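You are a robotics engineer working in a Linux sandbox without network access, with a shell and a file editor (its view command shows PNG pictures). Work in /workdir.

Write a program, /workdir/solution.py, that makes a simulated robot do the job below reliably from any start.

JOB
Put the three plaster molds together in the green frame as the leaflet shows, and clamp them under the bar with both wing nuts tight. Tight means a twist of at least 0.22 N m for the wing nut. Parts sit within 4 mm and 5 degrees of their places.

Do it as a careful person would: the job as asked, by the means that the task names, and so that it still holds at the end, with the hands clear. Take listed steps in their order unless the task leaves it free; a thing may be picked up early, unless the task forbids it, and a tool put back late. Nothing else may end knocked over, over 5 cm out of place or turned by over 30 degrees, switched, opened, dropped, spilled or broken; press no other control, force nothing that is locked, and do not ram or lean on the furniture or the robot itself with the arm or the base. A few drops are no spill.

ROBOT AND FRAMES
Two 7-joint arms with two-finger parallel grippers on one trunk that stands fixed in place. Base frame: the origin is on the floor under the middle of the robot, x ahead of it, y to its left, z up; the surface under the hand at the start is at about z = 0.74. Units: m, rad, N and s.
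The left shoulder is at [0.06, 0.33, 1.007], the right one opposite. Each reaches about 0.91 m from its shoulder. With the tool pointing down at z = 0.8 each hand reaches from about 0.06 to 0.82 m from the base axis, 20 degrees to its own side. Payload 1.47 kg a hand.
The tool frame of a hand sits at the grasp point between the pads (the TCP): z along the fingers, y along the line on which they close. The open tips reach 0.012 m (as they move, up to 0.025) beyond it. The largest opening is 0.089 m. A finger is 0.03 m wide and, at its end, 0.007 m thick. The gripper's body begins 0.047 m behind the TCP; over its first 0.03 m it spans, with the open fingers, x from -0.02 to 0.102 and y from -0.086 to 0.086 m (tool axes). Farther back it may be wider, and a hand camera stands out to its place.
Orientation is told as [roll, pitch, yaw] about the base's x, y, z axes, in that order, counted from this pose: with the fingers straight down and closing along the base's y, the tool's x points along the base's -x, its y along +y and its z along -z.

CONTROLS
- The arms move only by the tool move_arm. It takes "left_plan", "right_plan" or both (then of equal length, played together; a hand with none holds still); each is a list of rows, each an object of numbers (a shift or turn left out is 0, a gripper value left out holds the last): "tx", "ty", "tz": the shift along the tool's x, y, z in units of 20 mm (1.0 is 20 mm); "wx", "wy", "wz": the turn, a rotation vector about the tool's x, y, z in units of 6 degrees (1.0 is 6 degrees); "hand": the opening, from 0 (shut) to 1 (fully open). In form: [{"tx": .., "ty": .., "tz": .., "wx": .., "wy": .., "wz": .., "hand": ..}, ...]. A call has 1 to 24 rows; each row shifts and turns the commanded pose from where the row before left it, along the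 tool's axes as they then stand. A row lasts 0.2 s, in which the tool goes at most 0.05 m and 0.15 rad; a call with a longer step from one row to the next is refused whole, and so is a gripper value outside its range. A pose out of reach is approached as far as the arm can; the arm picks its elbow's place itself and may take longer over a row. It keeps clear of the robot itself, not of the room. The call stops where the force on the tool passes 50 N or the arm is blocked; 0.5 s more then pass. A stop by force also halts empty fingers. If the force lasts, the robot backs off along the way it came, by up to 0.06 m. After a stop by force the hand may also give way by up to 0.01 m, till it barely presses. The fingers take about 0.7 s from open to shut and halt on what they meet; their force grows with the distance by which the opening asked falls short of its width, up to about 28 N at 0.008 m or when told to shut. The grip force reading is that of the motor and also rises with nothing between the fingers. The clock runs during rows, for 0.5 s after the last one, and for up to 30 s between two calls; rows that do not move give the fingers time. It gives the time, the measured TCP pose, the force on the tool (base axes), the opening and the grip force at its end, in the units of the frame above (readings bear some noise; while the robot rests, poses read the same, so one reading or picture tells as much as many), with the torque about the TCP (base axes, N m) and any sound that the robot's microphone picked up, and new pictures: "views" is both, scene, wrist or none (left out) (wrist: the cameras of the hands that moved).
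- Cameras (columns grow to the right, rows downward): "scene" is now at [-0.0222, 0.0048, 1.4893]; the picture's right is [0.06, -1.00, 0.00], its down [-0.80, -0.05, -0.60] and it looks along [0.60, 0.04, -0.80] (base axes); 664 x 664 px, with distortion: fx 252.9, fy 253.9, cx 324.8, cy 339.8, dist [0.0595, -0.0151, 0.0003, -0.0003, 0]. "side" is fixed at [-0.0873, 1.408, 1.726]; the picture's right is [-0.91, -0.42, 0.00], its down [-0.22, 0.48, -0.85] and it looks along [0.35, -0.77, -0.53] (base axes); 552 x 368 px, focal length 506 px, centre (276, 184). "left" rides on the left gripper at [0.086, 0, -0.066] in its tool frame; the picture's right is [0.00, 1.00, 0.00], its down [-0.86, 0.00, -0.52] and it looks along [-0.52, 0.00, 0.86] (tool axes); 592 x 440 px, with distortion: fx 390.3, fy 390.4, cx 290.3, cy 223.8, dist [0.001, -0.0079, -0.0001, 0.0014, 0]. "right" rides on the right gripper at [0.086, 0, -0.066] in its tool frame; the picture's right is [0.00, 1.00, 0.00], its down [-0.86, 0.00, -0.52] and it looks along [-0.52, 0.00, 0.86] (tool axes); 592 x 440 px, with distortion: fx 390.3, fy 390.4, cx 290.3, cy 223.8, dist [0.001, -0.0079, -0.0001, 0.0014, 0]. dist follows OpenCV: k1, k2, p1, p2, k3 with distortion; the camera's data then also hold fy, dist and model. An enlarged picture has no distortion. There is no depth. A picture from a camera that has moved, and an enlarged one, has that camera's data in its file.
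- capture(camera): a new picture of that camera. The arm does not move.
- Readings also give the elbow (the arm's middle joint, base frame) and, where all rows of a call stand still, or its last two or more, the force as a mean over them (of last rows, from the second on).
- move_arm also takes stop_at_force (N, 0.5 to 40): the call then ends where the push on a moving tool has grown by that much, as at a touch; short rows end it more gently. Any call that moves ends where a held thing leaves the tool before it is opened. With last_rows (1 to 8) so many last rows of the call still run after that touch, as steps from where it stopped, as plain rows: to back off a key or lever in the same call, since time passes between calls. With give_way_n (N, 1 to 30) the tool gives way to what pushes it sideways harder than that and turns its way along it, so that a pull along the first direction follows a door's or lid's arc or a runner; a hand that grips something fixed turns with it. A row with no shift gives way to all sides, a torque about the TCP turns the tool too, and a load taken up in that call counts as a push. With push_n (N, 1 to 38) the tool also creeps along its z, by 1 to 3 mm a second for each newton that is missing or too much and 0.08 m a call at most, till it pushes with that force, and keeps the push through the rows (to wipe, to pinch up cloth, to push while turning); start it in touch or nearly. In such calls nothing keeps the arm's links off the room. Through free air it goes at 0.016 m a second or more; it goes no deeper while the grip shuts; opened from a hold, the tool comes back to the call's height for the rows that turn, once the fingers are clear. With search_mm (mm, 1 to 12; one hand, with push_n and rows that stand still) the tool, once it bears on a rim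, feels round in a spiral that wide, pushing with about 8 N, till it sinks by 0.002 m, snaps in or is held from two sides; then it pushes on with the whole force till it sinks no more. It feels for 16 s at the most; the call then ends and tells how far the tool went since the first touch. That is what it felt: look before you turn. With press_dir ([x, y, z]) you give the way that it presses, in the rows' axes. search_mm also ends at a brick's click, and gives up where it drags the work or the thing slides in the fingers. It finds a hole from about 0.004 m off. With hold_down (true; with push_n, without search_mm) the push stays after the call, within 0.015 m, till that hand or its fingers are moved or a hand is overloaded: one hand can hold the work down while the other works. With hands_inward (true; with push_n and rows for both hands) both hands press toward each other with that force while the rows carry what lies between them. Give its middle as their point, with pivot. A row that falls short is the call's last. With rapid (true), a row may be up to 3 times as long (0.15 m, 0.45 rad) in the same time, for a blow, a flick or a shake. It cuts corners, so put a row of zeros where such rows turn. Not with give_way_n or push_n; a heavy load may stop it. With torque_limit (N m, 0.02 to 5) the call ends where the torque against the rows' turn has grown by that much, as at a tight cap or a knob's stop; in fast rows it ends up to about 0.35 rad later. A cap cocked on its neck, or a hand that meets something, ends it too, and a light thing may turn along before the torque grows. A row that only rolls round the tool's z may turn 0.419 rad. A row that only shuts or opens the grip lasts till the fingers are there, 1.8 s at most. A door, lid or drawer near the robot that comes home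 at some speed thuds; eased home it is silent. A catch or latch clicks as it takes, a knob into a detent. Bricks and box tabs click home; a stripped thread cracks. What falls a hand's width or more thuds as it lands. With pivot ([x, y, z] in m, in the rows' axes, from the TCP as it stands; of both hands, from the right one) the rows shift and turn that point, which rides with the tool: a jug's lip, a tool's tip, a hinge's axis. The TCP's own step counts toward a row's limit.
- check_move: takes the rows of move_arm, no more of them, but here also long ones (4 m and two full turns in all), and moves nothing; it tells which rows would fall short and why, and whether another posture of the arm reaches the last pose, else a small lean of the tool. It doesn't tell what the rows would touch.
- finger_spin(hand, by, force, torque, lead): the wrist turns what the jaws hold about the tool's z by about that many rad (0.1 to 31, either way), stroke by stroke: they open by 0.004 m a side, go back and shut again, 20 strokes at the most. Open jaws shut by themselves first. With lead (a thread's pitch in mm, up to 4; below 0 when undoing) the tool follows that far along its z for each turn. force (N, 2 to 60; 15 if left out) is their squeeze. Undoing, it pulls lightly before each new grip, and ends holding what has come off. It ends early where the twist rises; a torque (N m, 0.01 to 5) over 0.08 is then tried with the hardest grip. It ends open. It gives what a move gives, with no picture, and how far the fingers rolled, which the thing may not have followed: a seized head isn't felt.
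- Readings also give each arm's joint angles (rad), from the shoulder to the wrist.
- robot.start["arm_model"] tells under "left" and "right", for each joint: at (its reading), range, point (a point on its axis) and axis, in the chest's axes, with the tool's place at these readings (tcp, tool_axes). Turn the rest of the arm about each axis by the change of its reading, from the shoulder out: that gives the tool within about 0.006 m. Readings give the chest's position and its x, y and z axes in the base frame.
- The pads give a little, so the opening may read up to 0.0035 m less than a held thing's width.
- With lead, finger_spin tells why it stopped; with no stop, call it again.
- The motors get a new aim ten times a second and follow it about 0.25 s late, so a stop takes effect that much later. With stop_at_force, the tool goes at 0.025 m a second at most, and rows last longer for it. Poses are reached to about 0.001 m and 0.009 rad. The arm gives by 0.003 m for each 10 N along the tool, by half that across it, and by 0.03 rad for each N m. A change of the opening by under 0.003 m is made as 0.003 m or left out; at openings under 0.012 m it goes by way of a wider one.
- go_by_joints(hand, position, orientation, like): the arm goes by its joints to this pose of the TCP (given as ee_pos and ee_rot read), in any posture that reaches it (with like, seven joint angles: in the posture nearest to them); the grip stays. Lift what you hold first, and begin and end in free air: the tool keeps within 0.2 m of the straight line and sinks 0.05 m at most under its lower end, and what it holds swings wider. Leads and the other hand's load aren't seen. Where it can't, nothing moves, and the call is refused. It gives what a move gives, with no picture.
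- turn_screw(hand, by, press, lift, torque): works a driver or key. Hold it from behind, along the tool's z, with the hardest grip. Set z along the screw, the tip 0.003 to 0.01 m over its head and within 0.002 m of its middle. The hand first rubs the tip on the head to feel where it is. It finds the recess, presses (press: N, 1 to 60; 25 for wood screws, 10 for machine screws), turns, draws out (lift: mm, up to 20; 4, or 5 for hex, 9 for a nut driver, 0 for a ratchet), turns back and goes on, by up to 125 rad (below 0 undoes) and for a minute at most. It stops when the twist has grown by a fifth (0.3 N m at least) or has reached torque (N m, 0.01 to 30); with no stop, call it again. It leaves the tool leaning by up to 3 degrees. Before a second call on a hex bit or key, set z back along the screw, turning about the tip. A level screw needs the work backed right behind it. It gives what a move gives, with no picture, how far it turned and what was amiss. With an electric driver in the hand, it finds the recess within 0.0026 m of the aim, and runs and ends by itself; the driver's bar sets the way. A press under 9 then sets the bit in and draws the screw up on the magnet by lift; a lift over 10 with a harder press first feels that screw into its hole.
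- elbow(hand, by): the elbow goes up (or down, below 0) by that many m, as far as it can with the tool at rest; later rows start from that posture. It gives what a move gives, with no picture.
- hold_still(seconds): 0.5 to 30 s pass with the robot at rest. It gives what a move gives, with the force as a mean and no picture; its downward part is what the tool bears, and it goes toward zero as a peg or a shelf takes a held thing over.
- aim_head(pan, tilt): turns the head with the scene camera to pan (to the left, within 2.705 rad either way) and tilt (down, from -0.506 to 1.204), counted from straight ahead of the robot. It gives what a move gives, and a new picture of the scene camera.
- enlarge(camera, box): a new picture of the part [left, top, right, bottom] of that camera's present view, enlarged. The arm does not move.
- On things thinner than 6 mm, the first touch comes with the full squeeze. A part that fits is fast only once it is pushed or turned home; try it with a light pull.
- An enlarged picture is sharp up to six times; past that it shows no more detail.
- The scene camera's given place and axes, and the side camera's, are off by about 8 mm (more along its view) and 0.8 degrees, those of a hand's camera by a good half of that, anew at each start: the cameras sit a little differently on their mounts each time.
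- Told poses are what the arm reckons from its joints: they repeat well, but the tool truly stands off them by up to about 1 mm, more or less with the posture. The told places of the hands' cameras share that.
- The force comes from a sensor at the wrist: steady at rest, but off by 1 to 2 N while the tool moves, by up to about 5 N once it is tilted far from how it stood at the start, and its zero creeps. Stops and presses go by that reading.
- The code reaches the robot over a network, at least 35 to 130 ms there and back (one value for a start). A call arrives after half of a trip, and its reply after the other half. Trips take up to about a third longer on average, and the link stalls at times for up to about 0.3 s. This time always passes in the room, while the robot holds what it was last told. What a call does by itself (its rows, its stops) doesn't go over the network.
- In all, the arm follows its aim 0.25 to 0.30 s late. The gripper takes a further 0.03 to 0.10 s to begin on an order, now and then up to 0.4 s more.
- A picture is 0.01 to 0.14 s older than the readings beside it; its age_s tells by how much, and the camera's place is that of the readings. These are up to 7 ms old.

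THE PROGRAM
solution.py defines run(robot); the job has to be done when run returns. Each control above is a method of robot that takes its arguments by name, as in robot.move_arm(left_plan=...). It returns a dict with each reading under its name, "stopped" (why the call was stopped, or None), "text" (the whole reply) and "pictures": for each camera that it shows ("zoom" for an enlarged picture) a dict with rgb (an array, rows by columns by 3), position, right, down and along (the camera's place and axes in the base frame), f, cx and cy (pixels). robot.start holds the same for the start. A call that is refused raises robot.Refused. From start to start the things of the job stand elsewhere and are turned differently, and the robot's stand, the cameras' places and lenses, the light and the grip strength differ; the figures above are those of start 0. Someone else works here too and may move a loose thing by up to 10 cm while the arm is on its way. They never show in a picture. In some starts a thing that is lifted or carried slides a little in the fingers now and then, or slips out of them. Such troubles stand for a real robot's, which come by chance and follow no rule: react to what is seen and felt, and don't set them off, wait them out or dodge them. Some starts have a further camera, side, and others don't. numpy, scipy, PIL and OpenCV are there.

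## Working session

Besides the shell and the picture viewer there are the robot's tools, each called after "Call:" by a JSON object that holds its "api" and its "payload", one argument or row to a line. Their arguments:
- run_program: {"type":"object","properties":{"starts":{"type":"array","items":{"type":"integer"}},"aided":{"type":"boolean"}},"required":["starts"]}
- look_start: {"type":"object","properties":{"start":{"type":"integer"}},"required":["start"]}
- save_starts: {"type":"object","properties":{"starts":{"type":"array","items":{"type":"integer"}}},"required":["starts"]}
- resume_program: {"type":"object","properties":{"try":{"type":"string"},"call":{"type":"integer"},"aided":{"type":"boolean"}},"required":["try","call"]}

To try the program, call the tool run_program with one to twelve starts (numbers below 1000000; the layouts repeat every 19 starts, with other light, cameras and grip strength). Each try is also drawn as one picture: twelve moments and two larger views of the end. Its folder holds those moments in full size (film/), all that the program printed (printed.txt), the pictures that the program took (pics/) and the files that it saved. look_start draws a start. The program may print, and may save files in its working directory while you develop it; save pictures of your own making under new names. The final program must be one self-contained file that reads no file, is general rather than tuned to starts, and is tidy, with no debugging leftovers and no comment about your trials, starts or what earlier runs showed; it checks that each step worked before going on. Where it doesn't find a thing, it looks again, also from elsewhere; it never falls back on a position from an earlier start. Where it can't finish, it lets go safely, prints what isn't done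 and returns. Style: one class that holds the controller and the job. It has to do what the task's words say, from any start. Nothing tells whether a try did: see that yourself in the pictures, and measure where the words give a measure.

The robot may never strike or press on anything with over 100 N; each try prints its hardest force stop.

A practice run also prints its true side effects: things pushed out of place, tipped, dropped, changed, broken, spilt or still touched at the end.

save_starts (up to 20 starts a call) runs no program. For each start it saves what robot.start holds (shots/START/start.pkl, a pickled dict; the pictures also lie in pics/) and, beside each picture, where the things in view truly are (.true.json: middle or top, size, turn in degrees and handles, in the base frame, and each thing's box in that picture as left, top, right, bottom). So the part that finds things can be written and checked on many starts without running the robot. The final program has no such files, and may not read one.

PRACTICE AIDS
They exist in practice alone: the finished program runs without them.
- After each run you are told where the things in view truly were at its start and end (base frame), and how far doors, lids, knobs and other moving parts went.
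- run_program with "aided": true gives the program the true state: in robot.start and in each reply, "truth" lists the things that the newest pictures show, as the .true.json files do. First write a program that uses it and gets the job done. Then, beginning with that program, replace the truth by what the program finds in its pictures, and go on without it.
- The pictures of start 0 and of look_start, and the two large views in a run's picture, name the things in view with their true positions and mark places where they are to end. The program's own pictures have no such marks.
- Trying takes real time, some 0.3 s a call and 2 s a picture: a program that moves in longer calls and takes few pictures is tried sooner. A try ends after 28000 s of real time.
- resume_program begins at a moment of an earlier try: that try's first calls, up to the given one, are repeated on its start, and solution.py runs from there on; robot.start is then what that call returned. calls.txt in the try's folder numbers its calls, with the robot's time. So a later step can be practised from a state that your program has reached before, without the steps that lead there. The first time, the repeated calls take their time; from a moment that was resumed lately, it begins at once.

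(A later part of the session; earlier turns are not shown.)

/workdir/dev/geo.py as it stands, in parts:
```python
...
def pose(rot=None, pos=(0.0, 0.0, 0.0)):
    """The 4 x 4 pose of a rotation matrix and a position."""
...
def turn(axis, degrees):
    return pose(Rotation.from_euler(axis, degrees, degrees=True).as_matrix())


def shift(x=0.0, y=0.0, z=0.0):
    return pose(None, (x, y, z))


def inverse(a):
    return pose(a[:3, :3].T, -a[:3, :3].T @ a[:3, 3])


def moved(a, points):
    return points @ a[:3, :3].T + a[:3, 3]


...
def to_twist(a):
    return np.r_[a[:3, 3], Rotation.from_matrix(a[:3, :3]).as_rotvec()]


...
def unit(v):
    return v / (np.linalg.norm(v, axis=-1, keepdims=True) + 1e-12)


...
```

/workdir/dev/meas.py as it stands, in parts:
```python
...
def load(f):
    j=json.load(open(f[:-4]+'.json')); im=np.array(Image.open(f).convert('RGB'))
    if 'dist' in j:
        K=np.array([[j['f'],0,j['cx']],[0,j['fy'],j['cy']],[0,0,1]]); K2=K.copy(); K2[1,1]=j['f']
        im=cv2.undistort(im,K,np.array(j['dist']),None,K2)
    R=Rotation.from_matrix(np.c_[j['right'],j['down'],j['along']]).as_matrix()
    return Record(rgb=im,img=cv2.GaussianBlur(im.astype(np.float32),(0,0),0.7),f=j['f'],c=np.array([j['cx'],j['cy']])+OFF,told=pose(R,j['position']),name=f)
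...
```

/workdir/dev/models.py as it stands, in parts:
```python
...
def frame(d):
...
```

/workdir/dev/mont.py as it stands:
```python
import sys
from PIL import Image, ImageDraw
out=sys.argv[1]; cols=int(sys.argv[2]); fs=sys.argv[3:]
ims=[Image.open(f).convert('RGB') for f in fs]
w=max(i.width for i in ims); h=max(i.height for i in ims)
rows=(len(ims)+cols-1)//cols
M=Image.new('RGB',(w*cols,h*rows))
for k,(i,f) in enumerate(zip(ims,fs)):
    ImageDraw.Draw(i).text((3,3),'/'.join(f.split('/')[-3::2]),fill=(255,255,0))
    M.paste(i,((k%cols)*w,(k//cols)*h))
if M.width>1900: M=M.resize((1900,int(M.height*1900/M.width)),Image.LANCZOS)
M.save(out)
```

View /tmp/a.png

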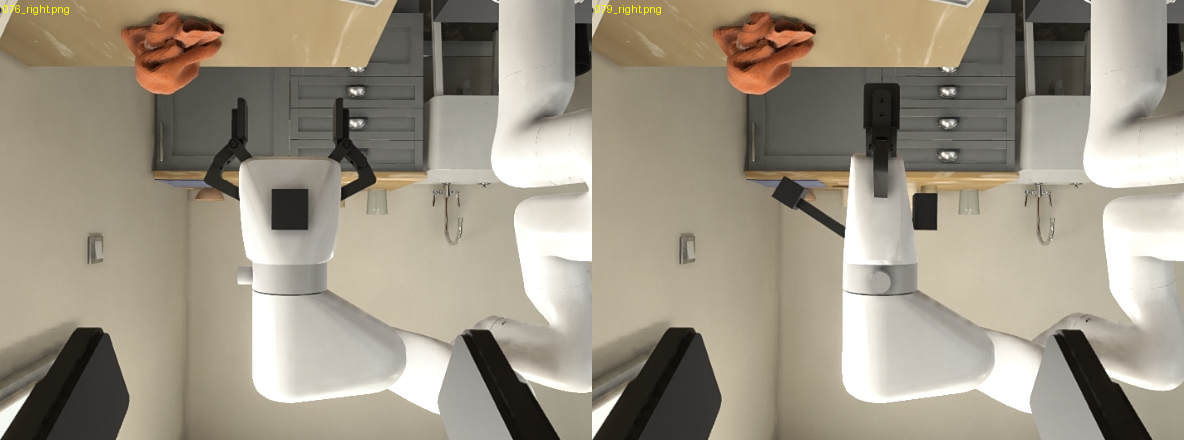

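```bash
cd /workdir/dev; cat > kin.py <<'E'
from geo import *
# ---------------------------------------------------------------- arms

TOOL_DOWN = turn("y", 180)
SIDE = {"left": 1, "right": -1}


def arm_chain(model, chest):
    """An arm's joint screws and tool pose in the base frame."""
    axes = unit(np.array(model["axis"])) @ chest[:3, :3].T
    tool = pose(Rotation.from_matrix(np.array(model["tool_axes"]).T).as_matrix(), model["tcp"])
    return Record(at=np.array(model["at"]), limits=np.array(model["range"]), axes=axes,
                  cross=np.array([np.cross(np.eye(3), a) for a in axes]),
                  points=moved(chest, np.array(model["point"])), tool=chest @ tool)


def forward(chain, joints):
    """Tool poses, joint points and Jacobians for a batch of joint angles."""
    angle = (joints - chain.at)[..., None, None]
    spins = np.eye(3) + np.sin(angle) * chain.cross + (1 - np.cos(angle)) * (chain.cross @ chain.cross)
    links = np.tile(np.eye(4), (len(joints), 7, 1, 1))
    links[..., :3, :3] = spins
    links[..., :3, 3] = chain.points - np.einsum("bjik,jk->bji", spins, chain.points)
    for j in range(1, 7):
        links[:, j] = links[:, j - 1] @ links[:, j]
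    axes = np.einsum("bjik,jk->bji", links[..., :3, :3], chain.axes)
    points = np.einsum("bjik,jk->bji", links[..., :3, :3], chain.points) + links[..., :3, 3]
    tools = links[:, 6] @ chain.tool
    jacobians = np.concatenate([np.cross(axes, tools[:, None, :3, 3] - points), axes], axis=2)
    return tools, points, jacobians.transpose(0, 2, 1)


def follow(chain, joints, goals, rounds):
    """Damped least squares towards the goals, the elbow rising; gives joints and what is left."""
    for _ in range(rounds + 1):
        tools, points, jac = forward(chain, joints)
        spin = Rotation.from_matrix(goals[:, :3, :3] @ tools[:, :3, :3].transpose(0, 2, 1)).as_rotvec()
        error = np.c_[goals[:, :3, 3] - tools[:, :3, 3], spin]
        rise = np.zeros_like(joints)
        rise[:, :3] = np.cross(jac[:, 3:, :3].transpose(0, 2, 1), points[:, 3:4] - points[:, :3])[..., 2]
        pull = error - np.einsum("bij,bj->bi", jac, rise)
        pull = np.linalg.solve(jac @ jac.transpose(0, 2, 1) + 1e-4 * np.eye(6), pull[..., None])
        step = rise + (jac.transpose(0, 2, 1) @ pull)[..., 0]
        joints = joints + step / np.maximum(1.0, np.abs(step).max(1, keepdims=True) / 0.4)
    return joints, np.linalg.norm(error * (1, 1, 1, 0.2, 0.2, 0.2), axis=1)


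def postures(chain, goals):
    """Elbow-up joint angles for tool poses, and how far (rad) each is from the arm's limits."""
    goals = np.asarray(goals)
    out = goals[:, :3, 3] - 0.25 * goals[:, :3, 2] - chain.points[0]
    joints = np.tile([0.0, 0.1, 0.0, 1.9, 0.0, 1.1, 0.0], (len(goals), 1))
    joints[:, 0] = np.arctan2(out[:, 1], out[:, 0]) * np.sign(chain.axes[0, 2])
    spin = forward(chain, joints)[0][:, :3, :3].transpose(0, 2, 1) @ goals[:, :3, :3]
    sense = np.sign(chain.axes[6] @ chain.tool[:3, 2])
    joints[:, 6] = sense * np.arctan2(spin[:, 1, 0] - spin[:, 0, 1], spin[:, 0, 0] + spin[:, 1, 1])
    joints, error = follow(chain, joints, goals, 16)
    joints = (joints + np.pi) % (2 * np.pi) - np.pi
    room = np.minimum(joints - chain.limits[:, 0], chain.limits[:, 1] - joints)
    room[:, 3] = np.minimum(room[:, 3] + 0.2, joints[:, 3] - 0.35)
    room[:, 5] = np.minimum(room[:, 5], joints[:, 5] + 0.1)
    return joints, np.where(error < 0.003, room.min(1), -1.0)


def glide(start, goal, extra_turns=0, step=0.045, swing=0.14):
    """Poses from start to goal: straight, tipping the shortest way while rolling about the tool."""
    za, zb = start[:3, 2], goal[:3, 2]
    tip = unit(np.cross(za, zb)) * np.arccos(np.clip(za @ zb, -1, 1))
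    rest = (Rotation.from_rotvec(tip).as_matrix() @ start[:3, :3]).T @ goal[:3, :3]
    roll = np.arctan2(rest[1, 0], rest[0, 0]) + 2 * np.pi * extra_turns
    way = goal[:3, 3] - start[:3, 3]
    count = int(max(np.linalg.norm(way) / step, np.hypot(np.linalg.norm(tip), roll) / swing)) + 1
    return [pose(Rotation.from_rotvec(s * tip).as_matrix() @ start[:3, :3], start[:3, 3] + s * way)
            @ turn("z", np.degrees(s * roll)) for s in np.arange(1, count + 1) / count]


def route(chain, joints, start, goal, **pace):
    """The glide to the goal that keeps the last joint in range, and the joints at its end."""
    options = []
    for turns in (0, -1, 1):
        poses, end = glide(start, goal, turns, **pace), joints[None]
        for tool in poses[:-1:2] + poses[-1:]:
            end = follow(chain, end, tool[None], 1)[0]
        options.append((abs(end[0, 6]), poses, end[0]))
        if abs(end[0, 6]) < np.pi:
            break
    return min(options, key=lambda option: option[0])[1:]


def rows_of(start, poses):
    """The rows of move_arm that lead from start through the poses."""
    scale = np.repeat([0.02, np.radians(6)], 3)
    steps = [to_twist(inverse(a) @ b) / scale for a, b in zip([start] + poses[:-1], poses)]
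    return [dict(zip(("tx", "ty", "tz", "wx", "wy", "wz"), map(float, step))) for step in steps]
E
cat > build.py <<'E'
import sys,re
out=[]
for f in sys.argv[1:]:
    t=open('/workdir/dev/'+f).read()
    t=re.sub(r'^from (geo|kin|vis|parts|plan|job) import \*\n','',t,flags=re.M)
    out.append(t.strip('\n'))
open('/workdir/solution.py','w').write('\n\n\n'.join(out)+'\n')
E
cat > collect.py <<'E'
import pickle
def run(robot):
    st=robot.start; S={'r':st}
    chest=pose(np.array(st['chest axes']).T,st['chest position'])
    CH={h:arm_chain(st['arm_model'][h],chest) for h in SIDE}
    tool=lambda h: pose(Rotation.from_euler('xyz',S['r'][h+'_ee_rot']).as_matrix(),S['r'][h+'_ee_pos'])@TOOL_DOWN
    cmd={h:tool(h) for h in SIDE}
    LOG=[]
    def go(h,g):
        poses,q=route(CH[h],np.array(S['r'][h+'_joint angles']),cmd[h],g)
        rows=rows_of(cmd[h],poses)+[{}]
        for i in range(0,len(rows),24):
            S['r']=r=robot.move_arm(**{h+'_plan':rows[i:i+24]})
            bad=[k+str(v) for k,v in r.items() if 'reach' in k or 'short' in k]
            if r['stopped'] or bad: print('STOP',h,r['stopped'],bad,g[:3,3]); cmd[h]=tool(h); return
        cmd[h]=g; qq,room=postures(CH[h],[g])
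        LOG.append((h,g,tool(h),r[h+'_joint angles'],q,qq[0],room[0]))
    CAM=pose(np.array([[0,1,0],[-0.8561,0,-0.5167],[-0.5167,0,0.8561]]).T,(0.086,0,-0.066))
    def view(t,d,yaw,el): return shift(*t)@turn('z',yaw)@turn('y',el-58.9)@TOOL_DOWN@pose(CAM[:3,:3])@shift(0,0,-d)@inverse(CAM)
    park=lambda h: shift(0.27,0.45*SIDE[h],1.12)@turn('z',180)@TOOL_DOWN
    for h in SIDE:
        go(h,shift(0,0,1.12-cmd[h][2,3])@cmd[h]); go(h,park(h))
    r=robot.aim_head(pan=0,tilt=0.93)
    p=r['pictures']['scene']; hsv=cv2.cvtColor(p['rgb'],cv2.COLOR_RGB2HSV)
    m=((hsv[...,0]>50)&(hsv[...,0]<100)&(hsv[...,1]>50)&(hsv[...,2]>25)).astype(np.uint8)
    n,l,s,c=cv2.connectedComponentsWithStats(m); k=1+np.argmax(s[1:,4]); u,v=c[k]
    ray=p['along']+p['right']*(u-p['cx'])/p['f']+p['down']*(v-p['cy'])/p['f']; F=p['position']+ray*(0.76-p['position'][2])/ray[2]
    print('frame',F.round(3))
    for h,s in SIDE.items():
        for dx,dy,d,yaw,el in ((-0.03,0.0,0.45,45,55),(-0.03,0.33,0.42,90,80),(0.03,0.33,0.42,180,90),(-0.06,0.08,0.44,180,88),(-0.05,0.05,0.38,270,60),(-0.12,0.30,0.42,270,78)):
            go(h,view((F[0]+dx,F[1]+s*dy,0.755),d,s*yaw,el)); robot.capture(camera=h)
        go(h,park(h))
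    pickle.dump(LOG,open('log.pkl','wb'))
E
python build.py geo.py kin.py collect.py
```

```text
(no output)
```

Call:
{"api": "run_program", "payload": {
  "starts": [19,8]
}}

```text
start 19: the program ran to its end; ended at 57 s after 31 calls; force stops 0; side effects: none; picture: runs/010_start19/film.png
truly, at the start (base frame, m): mold foot middle [0.739, 0.375, 0.759], turned 30.0 degrees; mold half middle [0.649, 0.29, 0.785], turned -90.0 degrees; mold half middle [0.75, -0.23, 0.773], turned -66.0 degrees; mold collar middle [0.576, -0.374, 0.759], turned -175.0 degrees; mold foot middle [0.492, 0.284, 0.763], turned 29.0 degrees; mold half middle [0.579, 0.287, 0.785], turned -120.0 degrees; mold half middle [0.559, -0.169, 0.785], turned -31.0 degrees; mold collar middle [0.677, -0.349, 0.761], turned 90.0 degrees; mold foot middle [0.426, 0.423, 0.763], turned 14.0 degrees; mold half middle [0.399, 0.156, 0.785], turned -146.0 degrees; mold half middle [0.41, -0.177, 0.785], turned -123.0 degrees; mold collar middle [0.432, -0.351, 0.761], turned -96.0 degrees; clamp bar middle [0.49, 0.05, 0.761], turned -90.0 degrees; wing nut middle [0.363, 0.246, 0.751], turned 128.0 degrees; wing nut middle [0.42, -0.06, 0.763], turned -90.0 degrees; mold board middle [0.55, 0.05, 0.746], turned -90.0 degrees
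truly, at the end (base frame, m): mold foot middle [0.739, 0.375, 0.759], turned 30.0 degrees; mold half middle [0.649, 0.29, 0.785], turned -90.0 degrees; mold half middle [0.75, -0.23, 0.773], turned -66.0 degrees; mold collar middle [0.576, -0.374, 0.759], turned -175.0 degrees; mold foot middle [0.492, 0.284, 0.763], turned 29.0 degrees; mold half middle [0.579, 0.287, 0.785], turned -120.0 degrees; mold half middle [0.559, -0.169, 0.785], turned -31.0 degrees; mold collar middle [0.677, -0.349, 0.761], turned 90.0 degrees; mold foot middle [0.426, 0.423, 0.763], turned 14.0 degrees; mold half middle [0.399, 0.156, 0.785], turned -146.0 degrees; mold half middle [0.41, -0.177, 0.785], turned -123.0 degrees; mold collar middle [0.432, -0.351, 0.761], turned -96.0 degrees; clamp bar middle [0.49, 0.05, 0.761], turned -90.0 degrees; wing nut middle [0.363, 0.246, 0.751], turned 128.0 degrees; wing nut middle [0.42, -0.06, 0.763], turned -90.0 degrees
frame [0.62  0.041 0.76 ]

start 8: the program ran to its end; ended at 57 s after 31 calls; force stops 0; side effects: none; picture: runs/010_start8/film.png
truly, at the start (base frame, m): mold foot middle [0.682, 0.434, 0.758], turned -179.0 degrees; mold half middle [0.647, 0.315, 0.785], turned -146.0 degrees; mold half middle [0.626, -0.127, 0.785], turned -79.0 degrees; mold collar middle [0.614, -0.311, 0.759], turned -91.0 degrees; mold foot middle [0.5, 0.435, 0.763], turned -90.0 degrees; mold half middle [0.517, 0.321, 0.785], turned -148.0 degrees; mold half middle [0.342, -0.098, 0.785], turned -92.0 degrees; mold collar middle [0.516, -0.299, 0.761], turned 92.0 degrees; mold foot middle [0.366, 0.5, 0.761], turned 165.0 degrees; mold half middle [0.384, 0.393, 0.785], turned 93.0 degrees; mold half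 middle [0.411, -0.122, 0.785], turned -129.0 degrees; mold collar middle [0.385, -0.235, 0.764], turned -90.0 degrees; clamp bar middle [0.44, 0.1, 0.761], turned -90.0 degrees; wing nut middle [0.334, 0.098, 0.757], turned -172.0 degrees; wing nut middle [0.351, 0.263, 0.759], turned 120.0 degrees; mold board middle [0.5, 0.1, 0.746], turned -90.0 degrees
truly, at the end (base frame, m): mold foot middle [0.682, 0.434, 0.758], turned -179.0 degrees; mold half middle [0.647, 0.315, 0.785], turned -146.0 degrees; mold half middle [0.626, -0.127, 0.785], turned -79.0 degrees; mold collar middle [0.614, -0.311, 0.759], turned -91.0 degrees; mold foot middle [0.5, 0.435, 0.763], turned -90.0 degrees; mold half middle [0.517, 0.321, 0.785], turned -148.0 degrees; mold half middle [0.342, -0.098, 0.785], turned -92.0 degrees; mold collar middle [0.516, -0.299, 0.761], turned 92.0 degrees; mold foot middle [0.366, 0.5, 0.761], turned 165.0 degrees; mold half middle [0.384, 0.393, 0.785], turned 93.0 degrees; mold half middle [0.411, -0.122, 0.785], turned -129.0 degrees; mold collar middle [0.385, -0.235, 0.764], turned -90.0 degrees; clamp bar middle [0.44, 0.1, 0.761], turned -90.0 degrees; wing nut middle [0.334, 0.098, 0.757], turned -172.0 degrees; wing nut middle [0.351, 0.263, 0.759], turned 120.0 degrees
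frame [0.549 0.117 0.76 ]
STOP right None ['right hand out of reach, approached as far as the arm canrow 17 (row 17: the arm is stretched; short by 0.016 m and 0.052 rad)'] [0.40004516 0.23544023 1.06354729]
```

```bash
cd /workdir/runs/; ls; python - <<'E'
import pickle,glob,sys,numpy as np
sys.path.insert(0,'/workdir/dev')
from geo import *
np.set_printoptions(suppress=True,precision=2,linewidth=170)
for h,g,t,q,q1,q2,room in pickle.load(open(glob.glob('*_start19/log.pkl')[0],'rb')): print(h[0],g[:3,3],to_twist(inverse(g)@t)*1000,np.array(q),q1[6].round(2),q2,room.round(2))
E
cd *_start19/pics; python ../../../dev/mont.py /tmp/a.png 4 $(ls *left.png | tail -6) $(ls *right.png | tail -6)
```

```text
002_start0
003_start0
004_start0
005_start0
006_start17
007_start17
008_start17
009_start1
010_start19
010_start8
l [0.41 0.21 1.12] [ 0.3 -0.3 -0.2  0.  -2.   0. ] [ 0.66 -0.37 -0.27  1.96 -0.1   1.55 -2.73] -2.73 [ 0.32 -0.35  0.    1.95  0.    1.54 -2.82] 0.23
l [0.27 0.45 1.12] [-0.2   0.3  -0.1   2.   -3.    0.41] [-0.31 -0.78 -0.12  2.23 -0.08  1.68 -0.4 ] -0.47 [-0.52 -0.77  0.    2.24  0.    1.68 -0.52] 1.12
r [ 0.43 -0.17  1.12] [ 0.4 -0.2 -0.   0.   0.   0. ] [ 1.44 -0.38 -0.81  1.84 -0.28  1.57 -2.48] -2.51 [ 0.41 -0.24 -0.    1.85  0.    1.52 -2.74] 0.32
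r [ 0.27 -0.45  1.12] [-0.4  -0.4   0.5   0.    0.    1.59] [ 0.21 -0.88 -0.38  2.22 -0.3   1.75 -0.09] -0.32 [-0.52 -0.77 -0.    2.24 -0.    1.68 -0.52] 1.12
l [ 0.47 -0.08  1.06] [-0.46  0.04  0.58  0.03  2.07  0.4 ] [ 0.46  0.4   0.48  1.28 -0.25  1.51 -1.44] -1.44 [ 0.81  0.37 -0.01  1.28 -0.07  1.49 -1.54] 0.93
l [0.59 0.35 1.08] [-0.76  0.7  -0.56 -0.21 -0.26 -2.06] [-0.24  0.22  0.03  1.48  0.35  1.52 -1.81] -1.8 [-0.23  0.22  0.03  1.48  0.35  1.52 -1.81] 1.13
l [0.61 0.37 1.07] [-0.17 -0.26 -0.98 -2.82  0.2   1.36] [-0.17 -0.13  0.08  2.09  0.1   0.65 -0.15] -0.14 [-0.09 -0.13  0.01  2.09  0.08  0.64 -0.13] 0.74
l [0.53 0.12 1.1 ] [-0.42  0.14 -0.09 -2.29 -4.89  0.51] [-0.04 -0.24  0.48  2.07 -0.14  0.83  0.53] 0.54 [ 0.53 -0.21 -0.03  2.07 -0.32  0.85  0.66] 0.95
l [0.57 0.2  1.02] [ 0.2  -1.1  -0.2   7.04  1.8  -1.8 ] [-0.12  0.19  0.43  1.68 -0.1   1.3   1.9 ] 1.9 [ 0.27  0.17 -0.    1.69 -0.02  1.29  1.84] 1.21
l [0.5  0.37 1.08] [ 0.37 -1.   -1.05  4.61 -1.36  1.14] [-0.23 -0.13  0.29  1.9  -0.29  1.41  1.68] 1.69 [ 0.13 -0.13 -0.04  1.9  -0.34  1.41  1.72] 1.33
l [0.27 0.45 1.12] [-0.9   1.   -2.4   0.01 -4.    3.59] [-0.06 -0.81 -0.25  2.22 -0.18  1.71 -0.26] -0.27 [-0.52 -0.77  0.    2.24  0.    1.68 -0.52] 1.12
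r [0.47 0.16 1.06] [ 0.07  0.25  1.95  5.11 -3.93  1.61] [ 0.9   0.75  0.    0.69 -0.07  1.72 -1.46] -1.43 [ 0.91  0.73 -0.01  0.71 -0.06  1.71 -1.47] 0.36
r [ 0.59 -0.27  1.08] [-0.92 -0.3  -0.4  -2.07 -0.26  0.19] [ 0.21  0.19 -0.3   1.54  0.42  1.46 -1.71] -1.72 [-0.08  0.18  0.03  1.55  0.37  1.44 -1.67] 1.2
r [ 0.61 -0.29  1.07] [-0.31 -0.26 -0.36 -4.31  0.2   0.51] [ 0.27 -0.14 -0.18  2.09 -0.12  0.65  0.17] 0.17 [ 0.09 -0.13 -0.01  2.09 -0.08  0.64  0.13] 0.74
r [ 0.53 -0.04  1.1 ] [-0.75 -0.26  0.29  0.26 -5.89  3.15] [ 0.54 -0.05  0.11  1.89 -0.37  0.92  0.82] 0.81 [ 0.7  -0.06 -0.04  1.9  -0.38  0.92  0.83] 1.02
r [ 0.57 -0.11  1.02] [-0.12  1.    0.39 -7.08  4.79  3.81] [ 0.43  0.27 -0.03  1.55 -0.01  1.33  1.98] 1.98 [ 0.41  0.27 -0.    1.56 -0.02  1.32  1.98] 1.07
r [ 0.5  -0.29  1.08] [-0.3   1.2  -0.97 -7.26  3.64  0.76] [ 0.37 -0.07 -0.1   1.82 -0.33  1.5   1.89] 1.89 [ 0.31 -0.08 -0.03  1.83 -0.32  1.48  1.89] 1.17
r [ 0.27 -0.45  1.12] [-0.6  -0.3  -2.   -0.   -7.   -0.41] [ 0.52 -0.98 -0.49  2.19 -0.42  1.85  0.11] -0.05 [-0.52 -0.77 -0.    2.24 -0.    1.68 -0.52] 1.12
```

View /tmp/a.png

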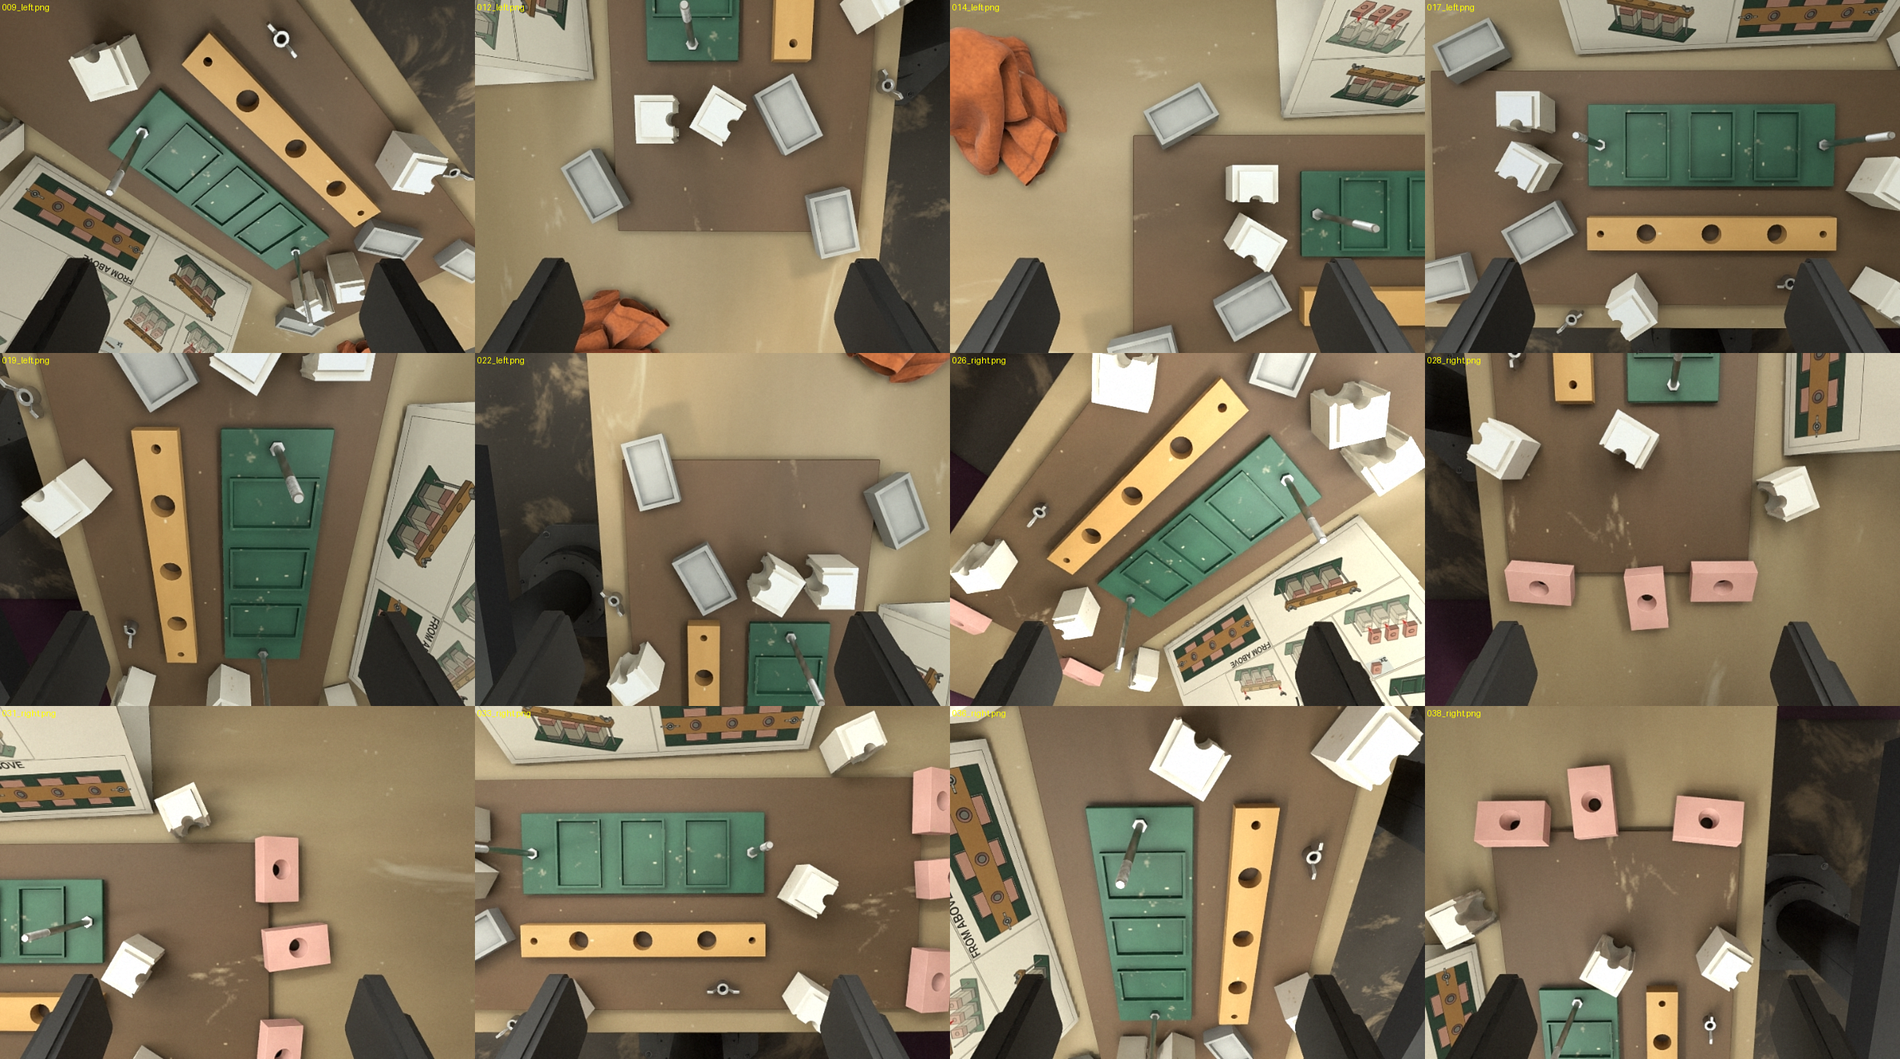

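```bash
cd /workdir; ls; ls dev; cat dev/geo.py; cat dev/kin.py; cat dev/build.py
```

```text
dev
dump.py
pics
runs
shots
solution.py
start0
base.py
build.py
collect.py
dimfit.py
geo.py
kin.py
meas.py
models.py
mont.py
t1.py
from types import SimpleNamespace as Record

import cv2
import numpy as np
from scipy.spatial import ConvexHull
from scipy.spatial.transform import Rotation

MM = 0.001
UP = np.array([0.0, 0.0, 1.0])


# ---------------------------------------------------------------- poses

def pose(rot=None, pos=(0.0, 0.0, 0.0)):
    """The 4 x 4 pose of a rotation matrix and a position."""
    out = np.eye(4)
    if rot is not None:
        out[:3, :3] = rot
    out[:3, 3] = pos
    return out


def turn(axis, degrees):
    return pose(Rotation.from_euler(axis, degrees, degrees=True).as_matrix())


def shift(x=0.0, y=0.0, z=0.0):
    return pose(None, (x, y, z))


def inverse(a):
    return pose(a[:3, :3].T, -a[:3, :3].T @ a[:3, 3])


def moved(a, points):
    return points @ a[:3, :3].T + a[:3, 3]


def from_twist(v):
    return pose(Rotation.from_rotvec(v[3:]).as_matrix(), v[:3])


def to_twist(a):
    return np.r_[a[:3, 3], Rotation.from_matrix(a[:3, :3]).as_rotvec()]


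def apart(a, b):
    """Distance (m) and angle (degrees) between two poses."""
    v = to_twist(inverse(a) @ b)
    return np.linalg.norm(v[:3]), np.degrees(np.linalg.norm(v[3:]))


def unit(v):
    return v / (np.linalg.norm(v, axis=-1, keepdims=True) + 1e-12)


# ---------------------------------------------------------------- shapes (given in mm)

def rect(x0, x1, y0, y1, z):
    return np.array([[x0, y0, z], [x1, y0, z], [x1, y1, z], [x0, y1, z]], float)


def plate(wide, deep, z, x=0.0):
    return rect(x - wide / 2, x + wide / 2, -deep / 2, deep / 2, z)


def ring(radius, z, x=0.0, count=20):
    a = np.arange(count) * 2 * np.pi / count
    return np.c_[x + radius * np.cos(a), radius * np.sin(a), np.full(count, z)]


def block(x0, x1, y0, y1, z0, z1):
    return np.r_[rect(x0, x1, y0, y1, z0), rect(x0, x1, y0, y1, z1)]


def closed(loop):
    return np.r_[loop, loop[:1]]


def cage(low, high):
    """The edges of the prism between two loops."""
    return [closed(low), closed(high)] + [np.array(pair) for pair in zip(low, high)]


def along_lines(lines, step):
    """Evenly spaced points on polylines, and the lines' directions there."""
    points, tangents = [np.zeros((0, 3))], [np.zeros((0, 3))]
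    for line in lines:
        for a, b in zip(line[:-1], line[1:]):
            count = max(1, int(round(np.linalg.norm(b - a) / step)))
            points.append(a + np.outer((np.arange(count) + 0.5) / count, b - a))
            tangents.append(np.tile(unit(b - a), (count, 1)))
    return np.vstack(points), np.vstack(tangents)


def shape(solids, lines, cones=(), step=2.5):
    """A body: convex solids that hide things, sharp edges, and cones (x, r0, z0, r1, z1)."""
    solids = [s * MM for s in solids]
    planes = [np.unique(np.round(ConvexHull(s).equations, 6) + 0.0, axis=0) for s in solids]
    points, tangents = along_lines(lines, step)
    corners = np.vstack(solids)
    return Record(solids=solids, planes=np.vstack(planes), points=points * MM, tangents=tangents,
                  firsts=np.cumsum([0] + [len(p) for p in planes[:-1]]), step=step * MM,
                  cones=np.array(cones) * MM, corners=corners[ConvexHull(corners).vertices],
                  low=corners.min(0), high=corners.max(0),
                  radius=np.linalg.norm(corners, axis=1).max())


def hidden(body, points, eye, skin=0.3 * MM):
    """Which points the body hides from the eye (all in the body's frame)."""
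    start = points @ body.planes[:, :3].T + body.planes[:, 3] + skin
    rise = body.planes[:, :3] @ eye + body.planes[:, 3] + skin - start
    cut = -start / np.where(np.abs(rise) < 1e-9, 1e-9, rise)
    enter = np.maximum.reduceat(np.where(rise <= -1e-9, cut, 0.0), body.firsts, axis=1)
    leave = np.minimum.reduceat(np.where(rise > -1e-9, cut, 1.0), body.firsts, axis=1)
    return (np.maximum(enter, 0.0) < np.minimum(leave, 1.0)).any(1)


def seen_edges(body, eye):
    """The edge points and their directions that an eye (in the body's frame) sees."""
    lines = []
    for x, r0, z0, r1, z1 in body.cones:
        out = eye[:2] - (x, 0.0)
        reach = (r0 + (r1 - r0) * (eye[2] - z0) / (z1 - z0)) / (np.linalg.norm(out) + 1e-9)
        for side in (-1, 1) if abs(reach) < 1 else ():
            a = np.arctan2(out[1], out[0]) + side * np.arccos(reach)
            lines.append(np.array([[x + r * np.cos(a), r * np.sin(a), z] for r, z in ((r0, z0), (r1, z1))]))
    points, tangents = along_lines(lines, body.step)
    points, tangents = np.r_[body.points, points], np.r_[body.tangents, tangents]
    keep = ~hidden(body, points, eye)
    return points[keep], tangents[keep]
from geo import *
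# ---------------------------------------------------------------- arms

TOOL_DOWN = turn("y", 180)
SIDE = {"left": 1, "right": -1}


def arm_chain(model, chest):
    """An arm's joint screws and tool pose in the base frame."""
    axes = unit(np.array(model["axis"])) @ chest[:3, :3].T
    tool = pose(Rotation.from_matrix(np.array(model["tool_axes"]).T).as_matrix(), model["tcp"])
    return Record(at=np.array(model["at"]), limits=np.array(model["range"]), axes=axes,
                  cross=np.array([np.cross(np.eye(3), a) for a in axes]),
                  points=moved(chest, np.array(model["point"])), tool=chest @ tool)


def forward(chain, joints):
    """Tool poses, joint points and Jacobians for a batch of joint angles."""
    angle = (joints - chain.at)[..., None, None]
    spins = np.eye(3) + np.sin(angle) * chain.cross + (1 - np.cos(angle)) * (chain.cross @ chain.cross)
    links = np.tile(np.eye(4), (len(joints), 7, 1, 1))
    links[..., :3, :3] = spins
    links[..., :3, 3] = chain.points - np.einsum("bjik,jk->bji", spins, chain.points)
    for j in range(1, 7):
        links[:, j] = links[:, j - 1] @ links[:, j]
    axes = np.einsum("bjik,jk->bji", links[..., :3, :3], chain.axes)
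    points = np.einsum("bjik,jk->bji", links[..., :3, :3], chain.points) + links[..., :3, 3]
    tools = links[:, 6] @ chain.tool
    jacobians = np.concatenate([np.cross(axes, tools[:, None, :3, 3] - points), axes], axis=2)
    return tools, points, jacobians.transpose(0, 2, 1)


def follow(chain, joints, goals, rounds):
    """Damped least squares towards the goals, the elbow rising; gives joints and what is left."""
    for _ in range(rounds + 1):
        tools, points, jac = forward(chain, joints)
        spin = Rotation.from_matrix(goals[:, :3, :3] @ tools[:, :3, :3].transpose(0, 2, 1)).as_rotvec()
        error = np.c_[goals[:, :3, 3] - tools[:, :3, 3], spin]
        rise = np.zeros_like(joints)
        rise[:, :3] = np.cross(jac[:, 3:, :3].transpose(0, 2, 1), points[:, 3:4] - points[:, :3])[..., 2]
        pull = error - np.einsum("bij,bj->bi", jac, rise)
        pull = np.linalg.solve(jac @ jac.transpose(0, 2, 1) + 1e-4 * np.eye(6), pull[..., None])
        step = rise + (jac.transpose(0, 2, 1) @ pull)[..., 0]
        joints = joints + step / np.maximum(1.0, np.abs(step).max(1, keepdims=True) / 0.4)
    return joints, np.linalg.norm(error * (1, 1, 1, 0.2, 0.2, 0.2), axis=1)


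def postures(chain, goals):
    """Elbow-up joint angles for tool poses, and how far (rad) each is from the arm's limits."""
    goals = np.asarray(goals)
    out = goals[:, :3, 3] - 0.25 * goals[:, :3, 2] - chain.points[0]
    joints = np.tile([0.0, 0.1, 0.0, 1.9, 0.0, 1.1, 0.0], (len(goals), 1))
    joints[:, 0] = np.arctan2(out[:, 1], out[:, 0]) * np.sign(chain.axes[0, 2])
    spin = forward(chain, joints)[0][:, :3, :3].transpose(0, 2, 1) @ goals[:, :3, :3]
    sense = np.sign(chain.axes[6] @ chain.tool[:3, 2])
    joints[:, 6] = sense * np.arctan2(spin[:, 1, 0] - spin[:, 0, 1], spin[:, 0, 0] + spin[:, 1, 1])
    joints, error = follow(chain, joints, goals, 16)
    joints = (joints + np.pi) % (2 * np.pi) - np.pi
    room = np.minimum(joints - chain.limits[:, 0], chain.limits[:, 1] - joints)
    room[:, 3] = np.minimum(room[:, 3] + 0.2, joints[:, 3] - 0.35)
    room[:, 5] = np.minimum(room[:, 5], joints[:, 5] + 0.1)
    return joints, np.where(error < 0.003, room.min(1), -1.0)


def glide(start, goal, extra_turns=0, step=0.045, swing=0.14):
    """Poses from start to goal: straight, tipping the shortest way while rolling about the tool."""
    za, zb = start[:3, 2], goal[:3, 2]
    tip = unit(np.cross(za, zb)) * np.arccos(np.clip(za @ zb, -1, 1))
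    rest = (Rotation.from_rotvec(tip).as_matrix() @ start[:3, :3]).T @ goal[:3, :3]
    roll = np.arctan2(rest[1, 0], rest[0, 0]) + 2 * np.pi * extra_turns
    way = goal[:3, 3] - start[:3, 3]
    count = int(max(np.linalg.norm(way) / step, np.hypot(np.linalg.norm(tip), roll) / swing)) + 1
    return [pose(Rotation.from_rotvec(s * tip).as_matrix() @ start[:3, :3], start[:3, 3] + s * way)
            @ turn("z", np.degrees(s * roll)) for s in np.arange(1, count + 1) / count]


def route(chain, joints, start, goal, **pace):
    """The glide to the goal that keeps the last joint in range, and the joints at its end."""
    options = []
    for turns in (0, -1, 1):
        poses, end = glide(start, goal, turns, **pace), joints[None]
        for tool in poses[:-1:2] + poses[-1:]:
            end = follow(chain, end, tool[None], 1)[0]
        options.append((abs(end[0, 6]), poses, end[0]))
        if abs(end[0, 6]) < np.pi:
            break
    return min(options, key=lambda option: option[0])[1:]


def rows_of(start, poses):
    """The rows of move_arm that lead from start through the poses."""
    scale = np.repeat([0.02, np.radians(6)], 3)
    steps = [to_twist(inverse(a) @ b) / scale for a, b in zip([start] + poses[:-1], poses)]
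    return [dict(zip(("tx", "ty", "tz", "wx", "wy", "wz"), map(float, step))) for step in steps]
import sys,re
out=[]
for f in sys.argv[1:]:
    t=open('/workdir/dev/'+f).read()
    t=re.sub(r'^from (geo|kin|vis|parts|plan|job) import \*\n','',t,flags=re.M)
    out.append(t.strip('\n'))
open('/workdir/solution.py','w').write('\n\n\n'.join(out)+'\n')
```

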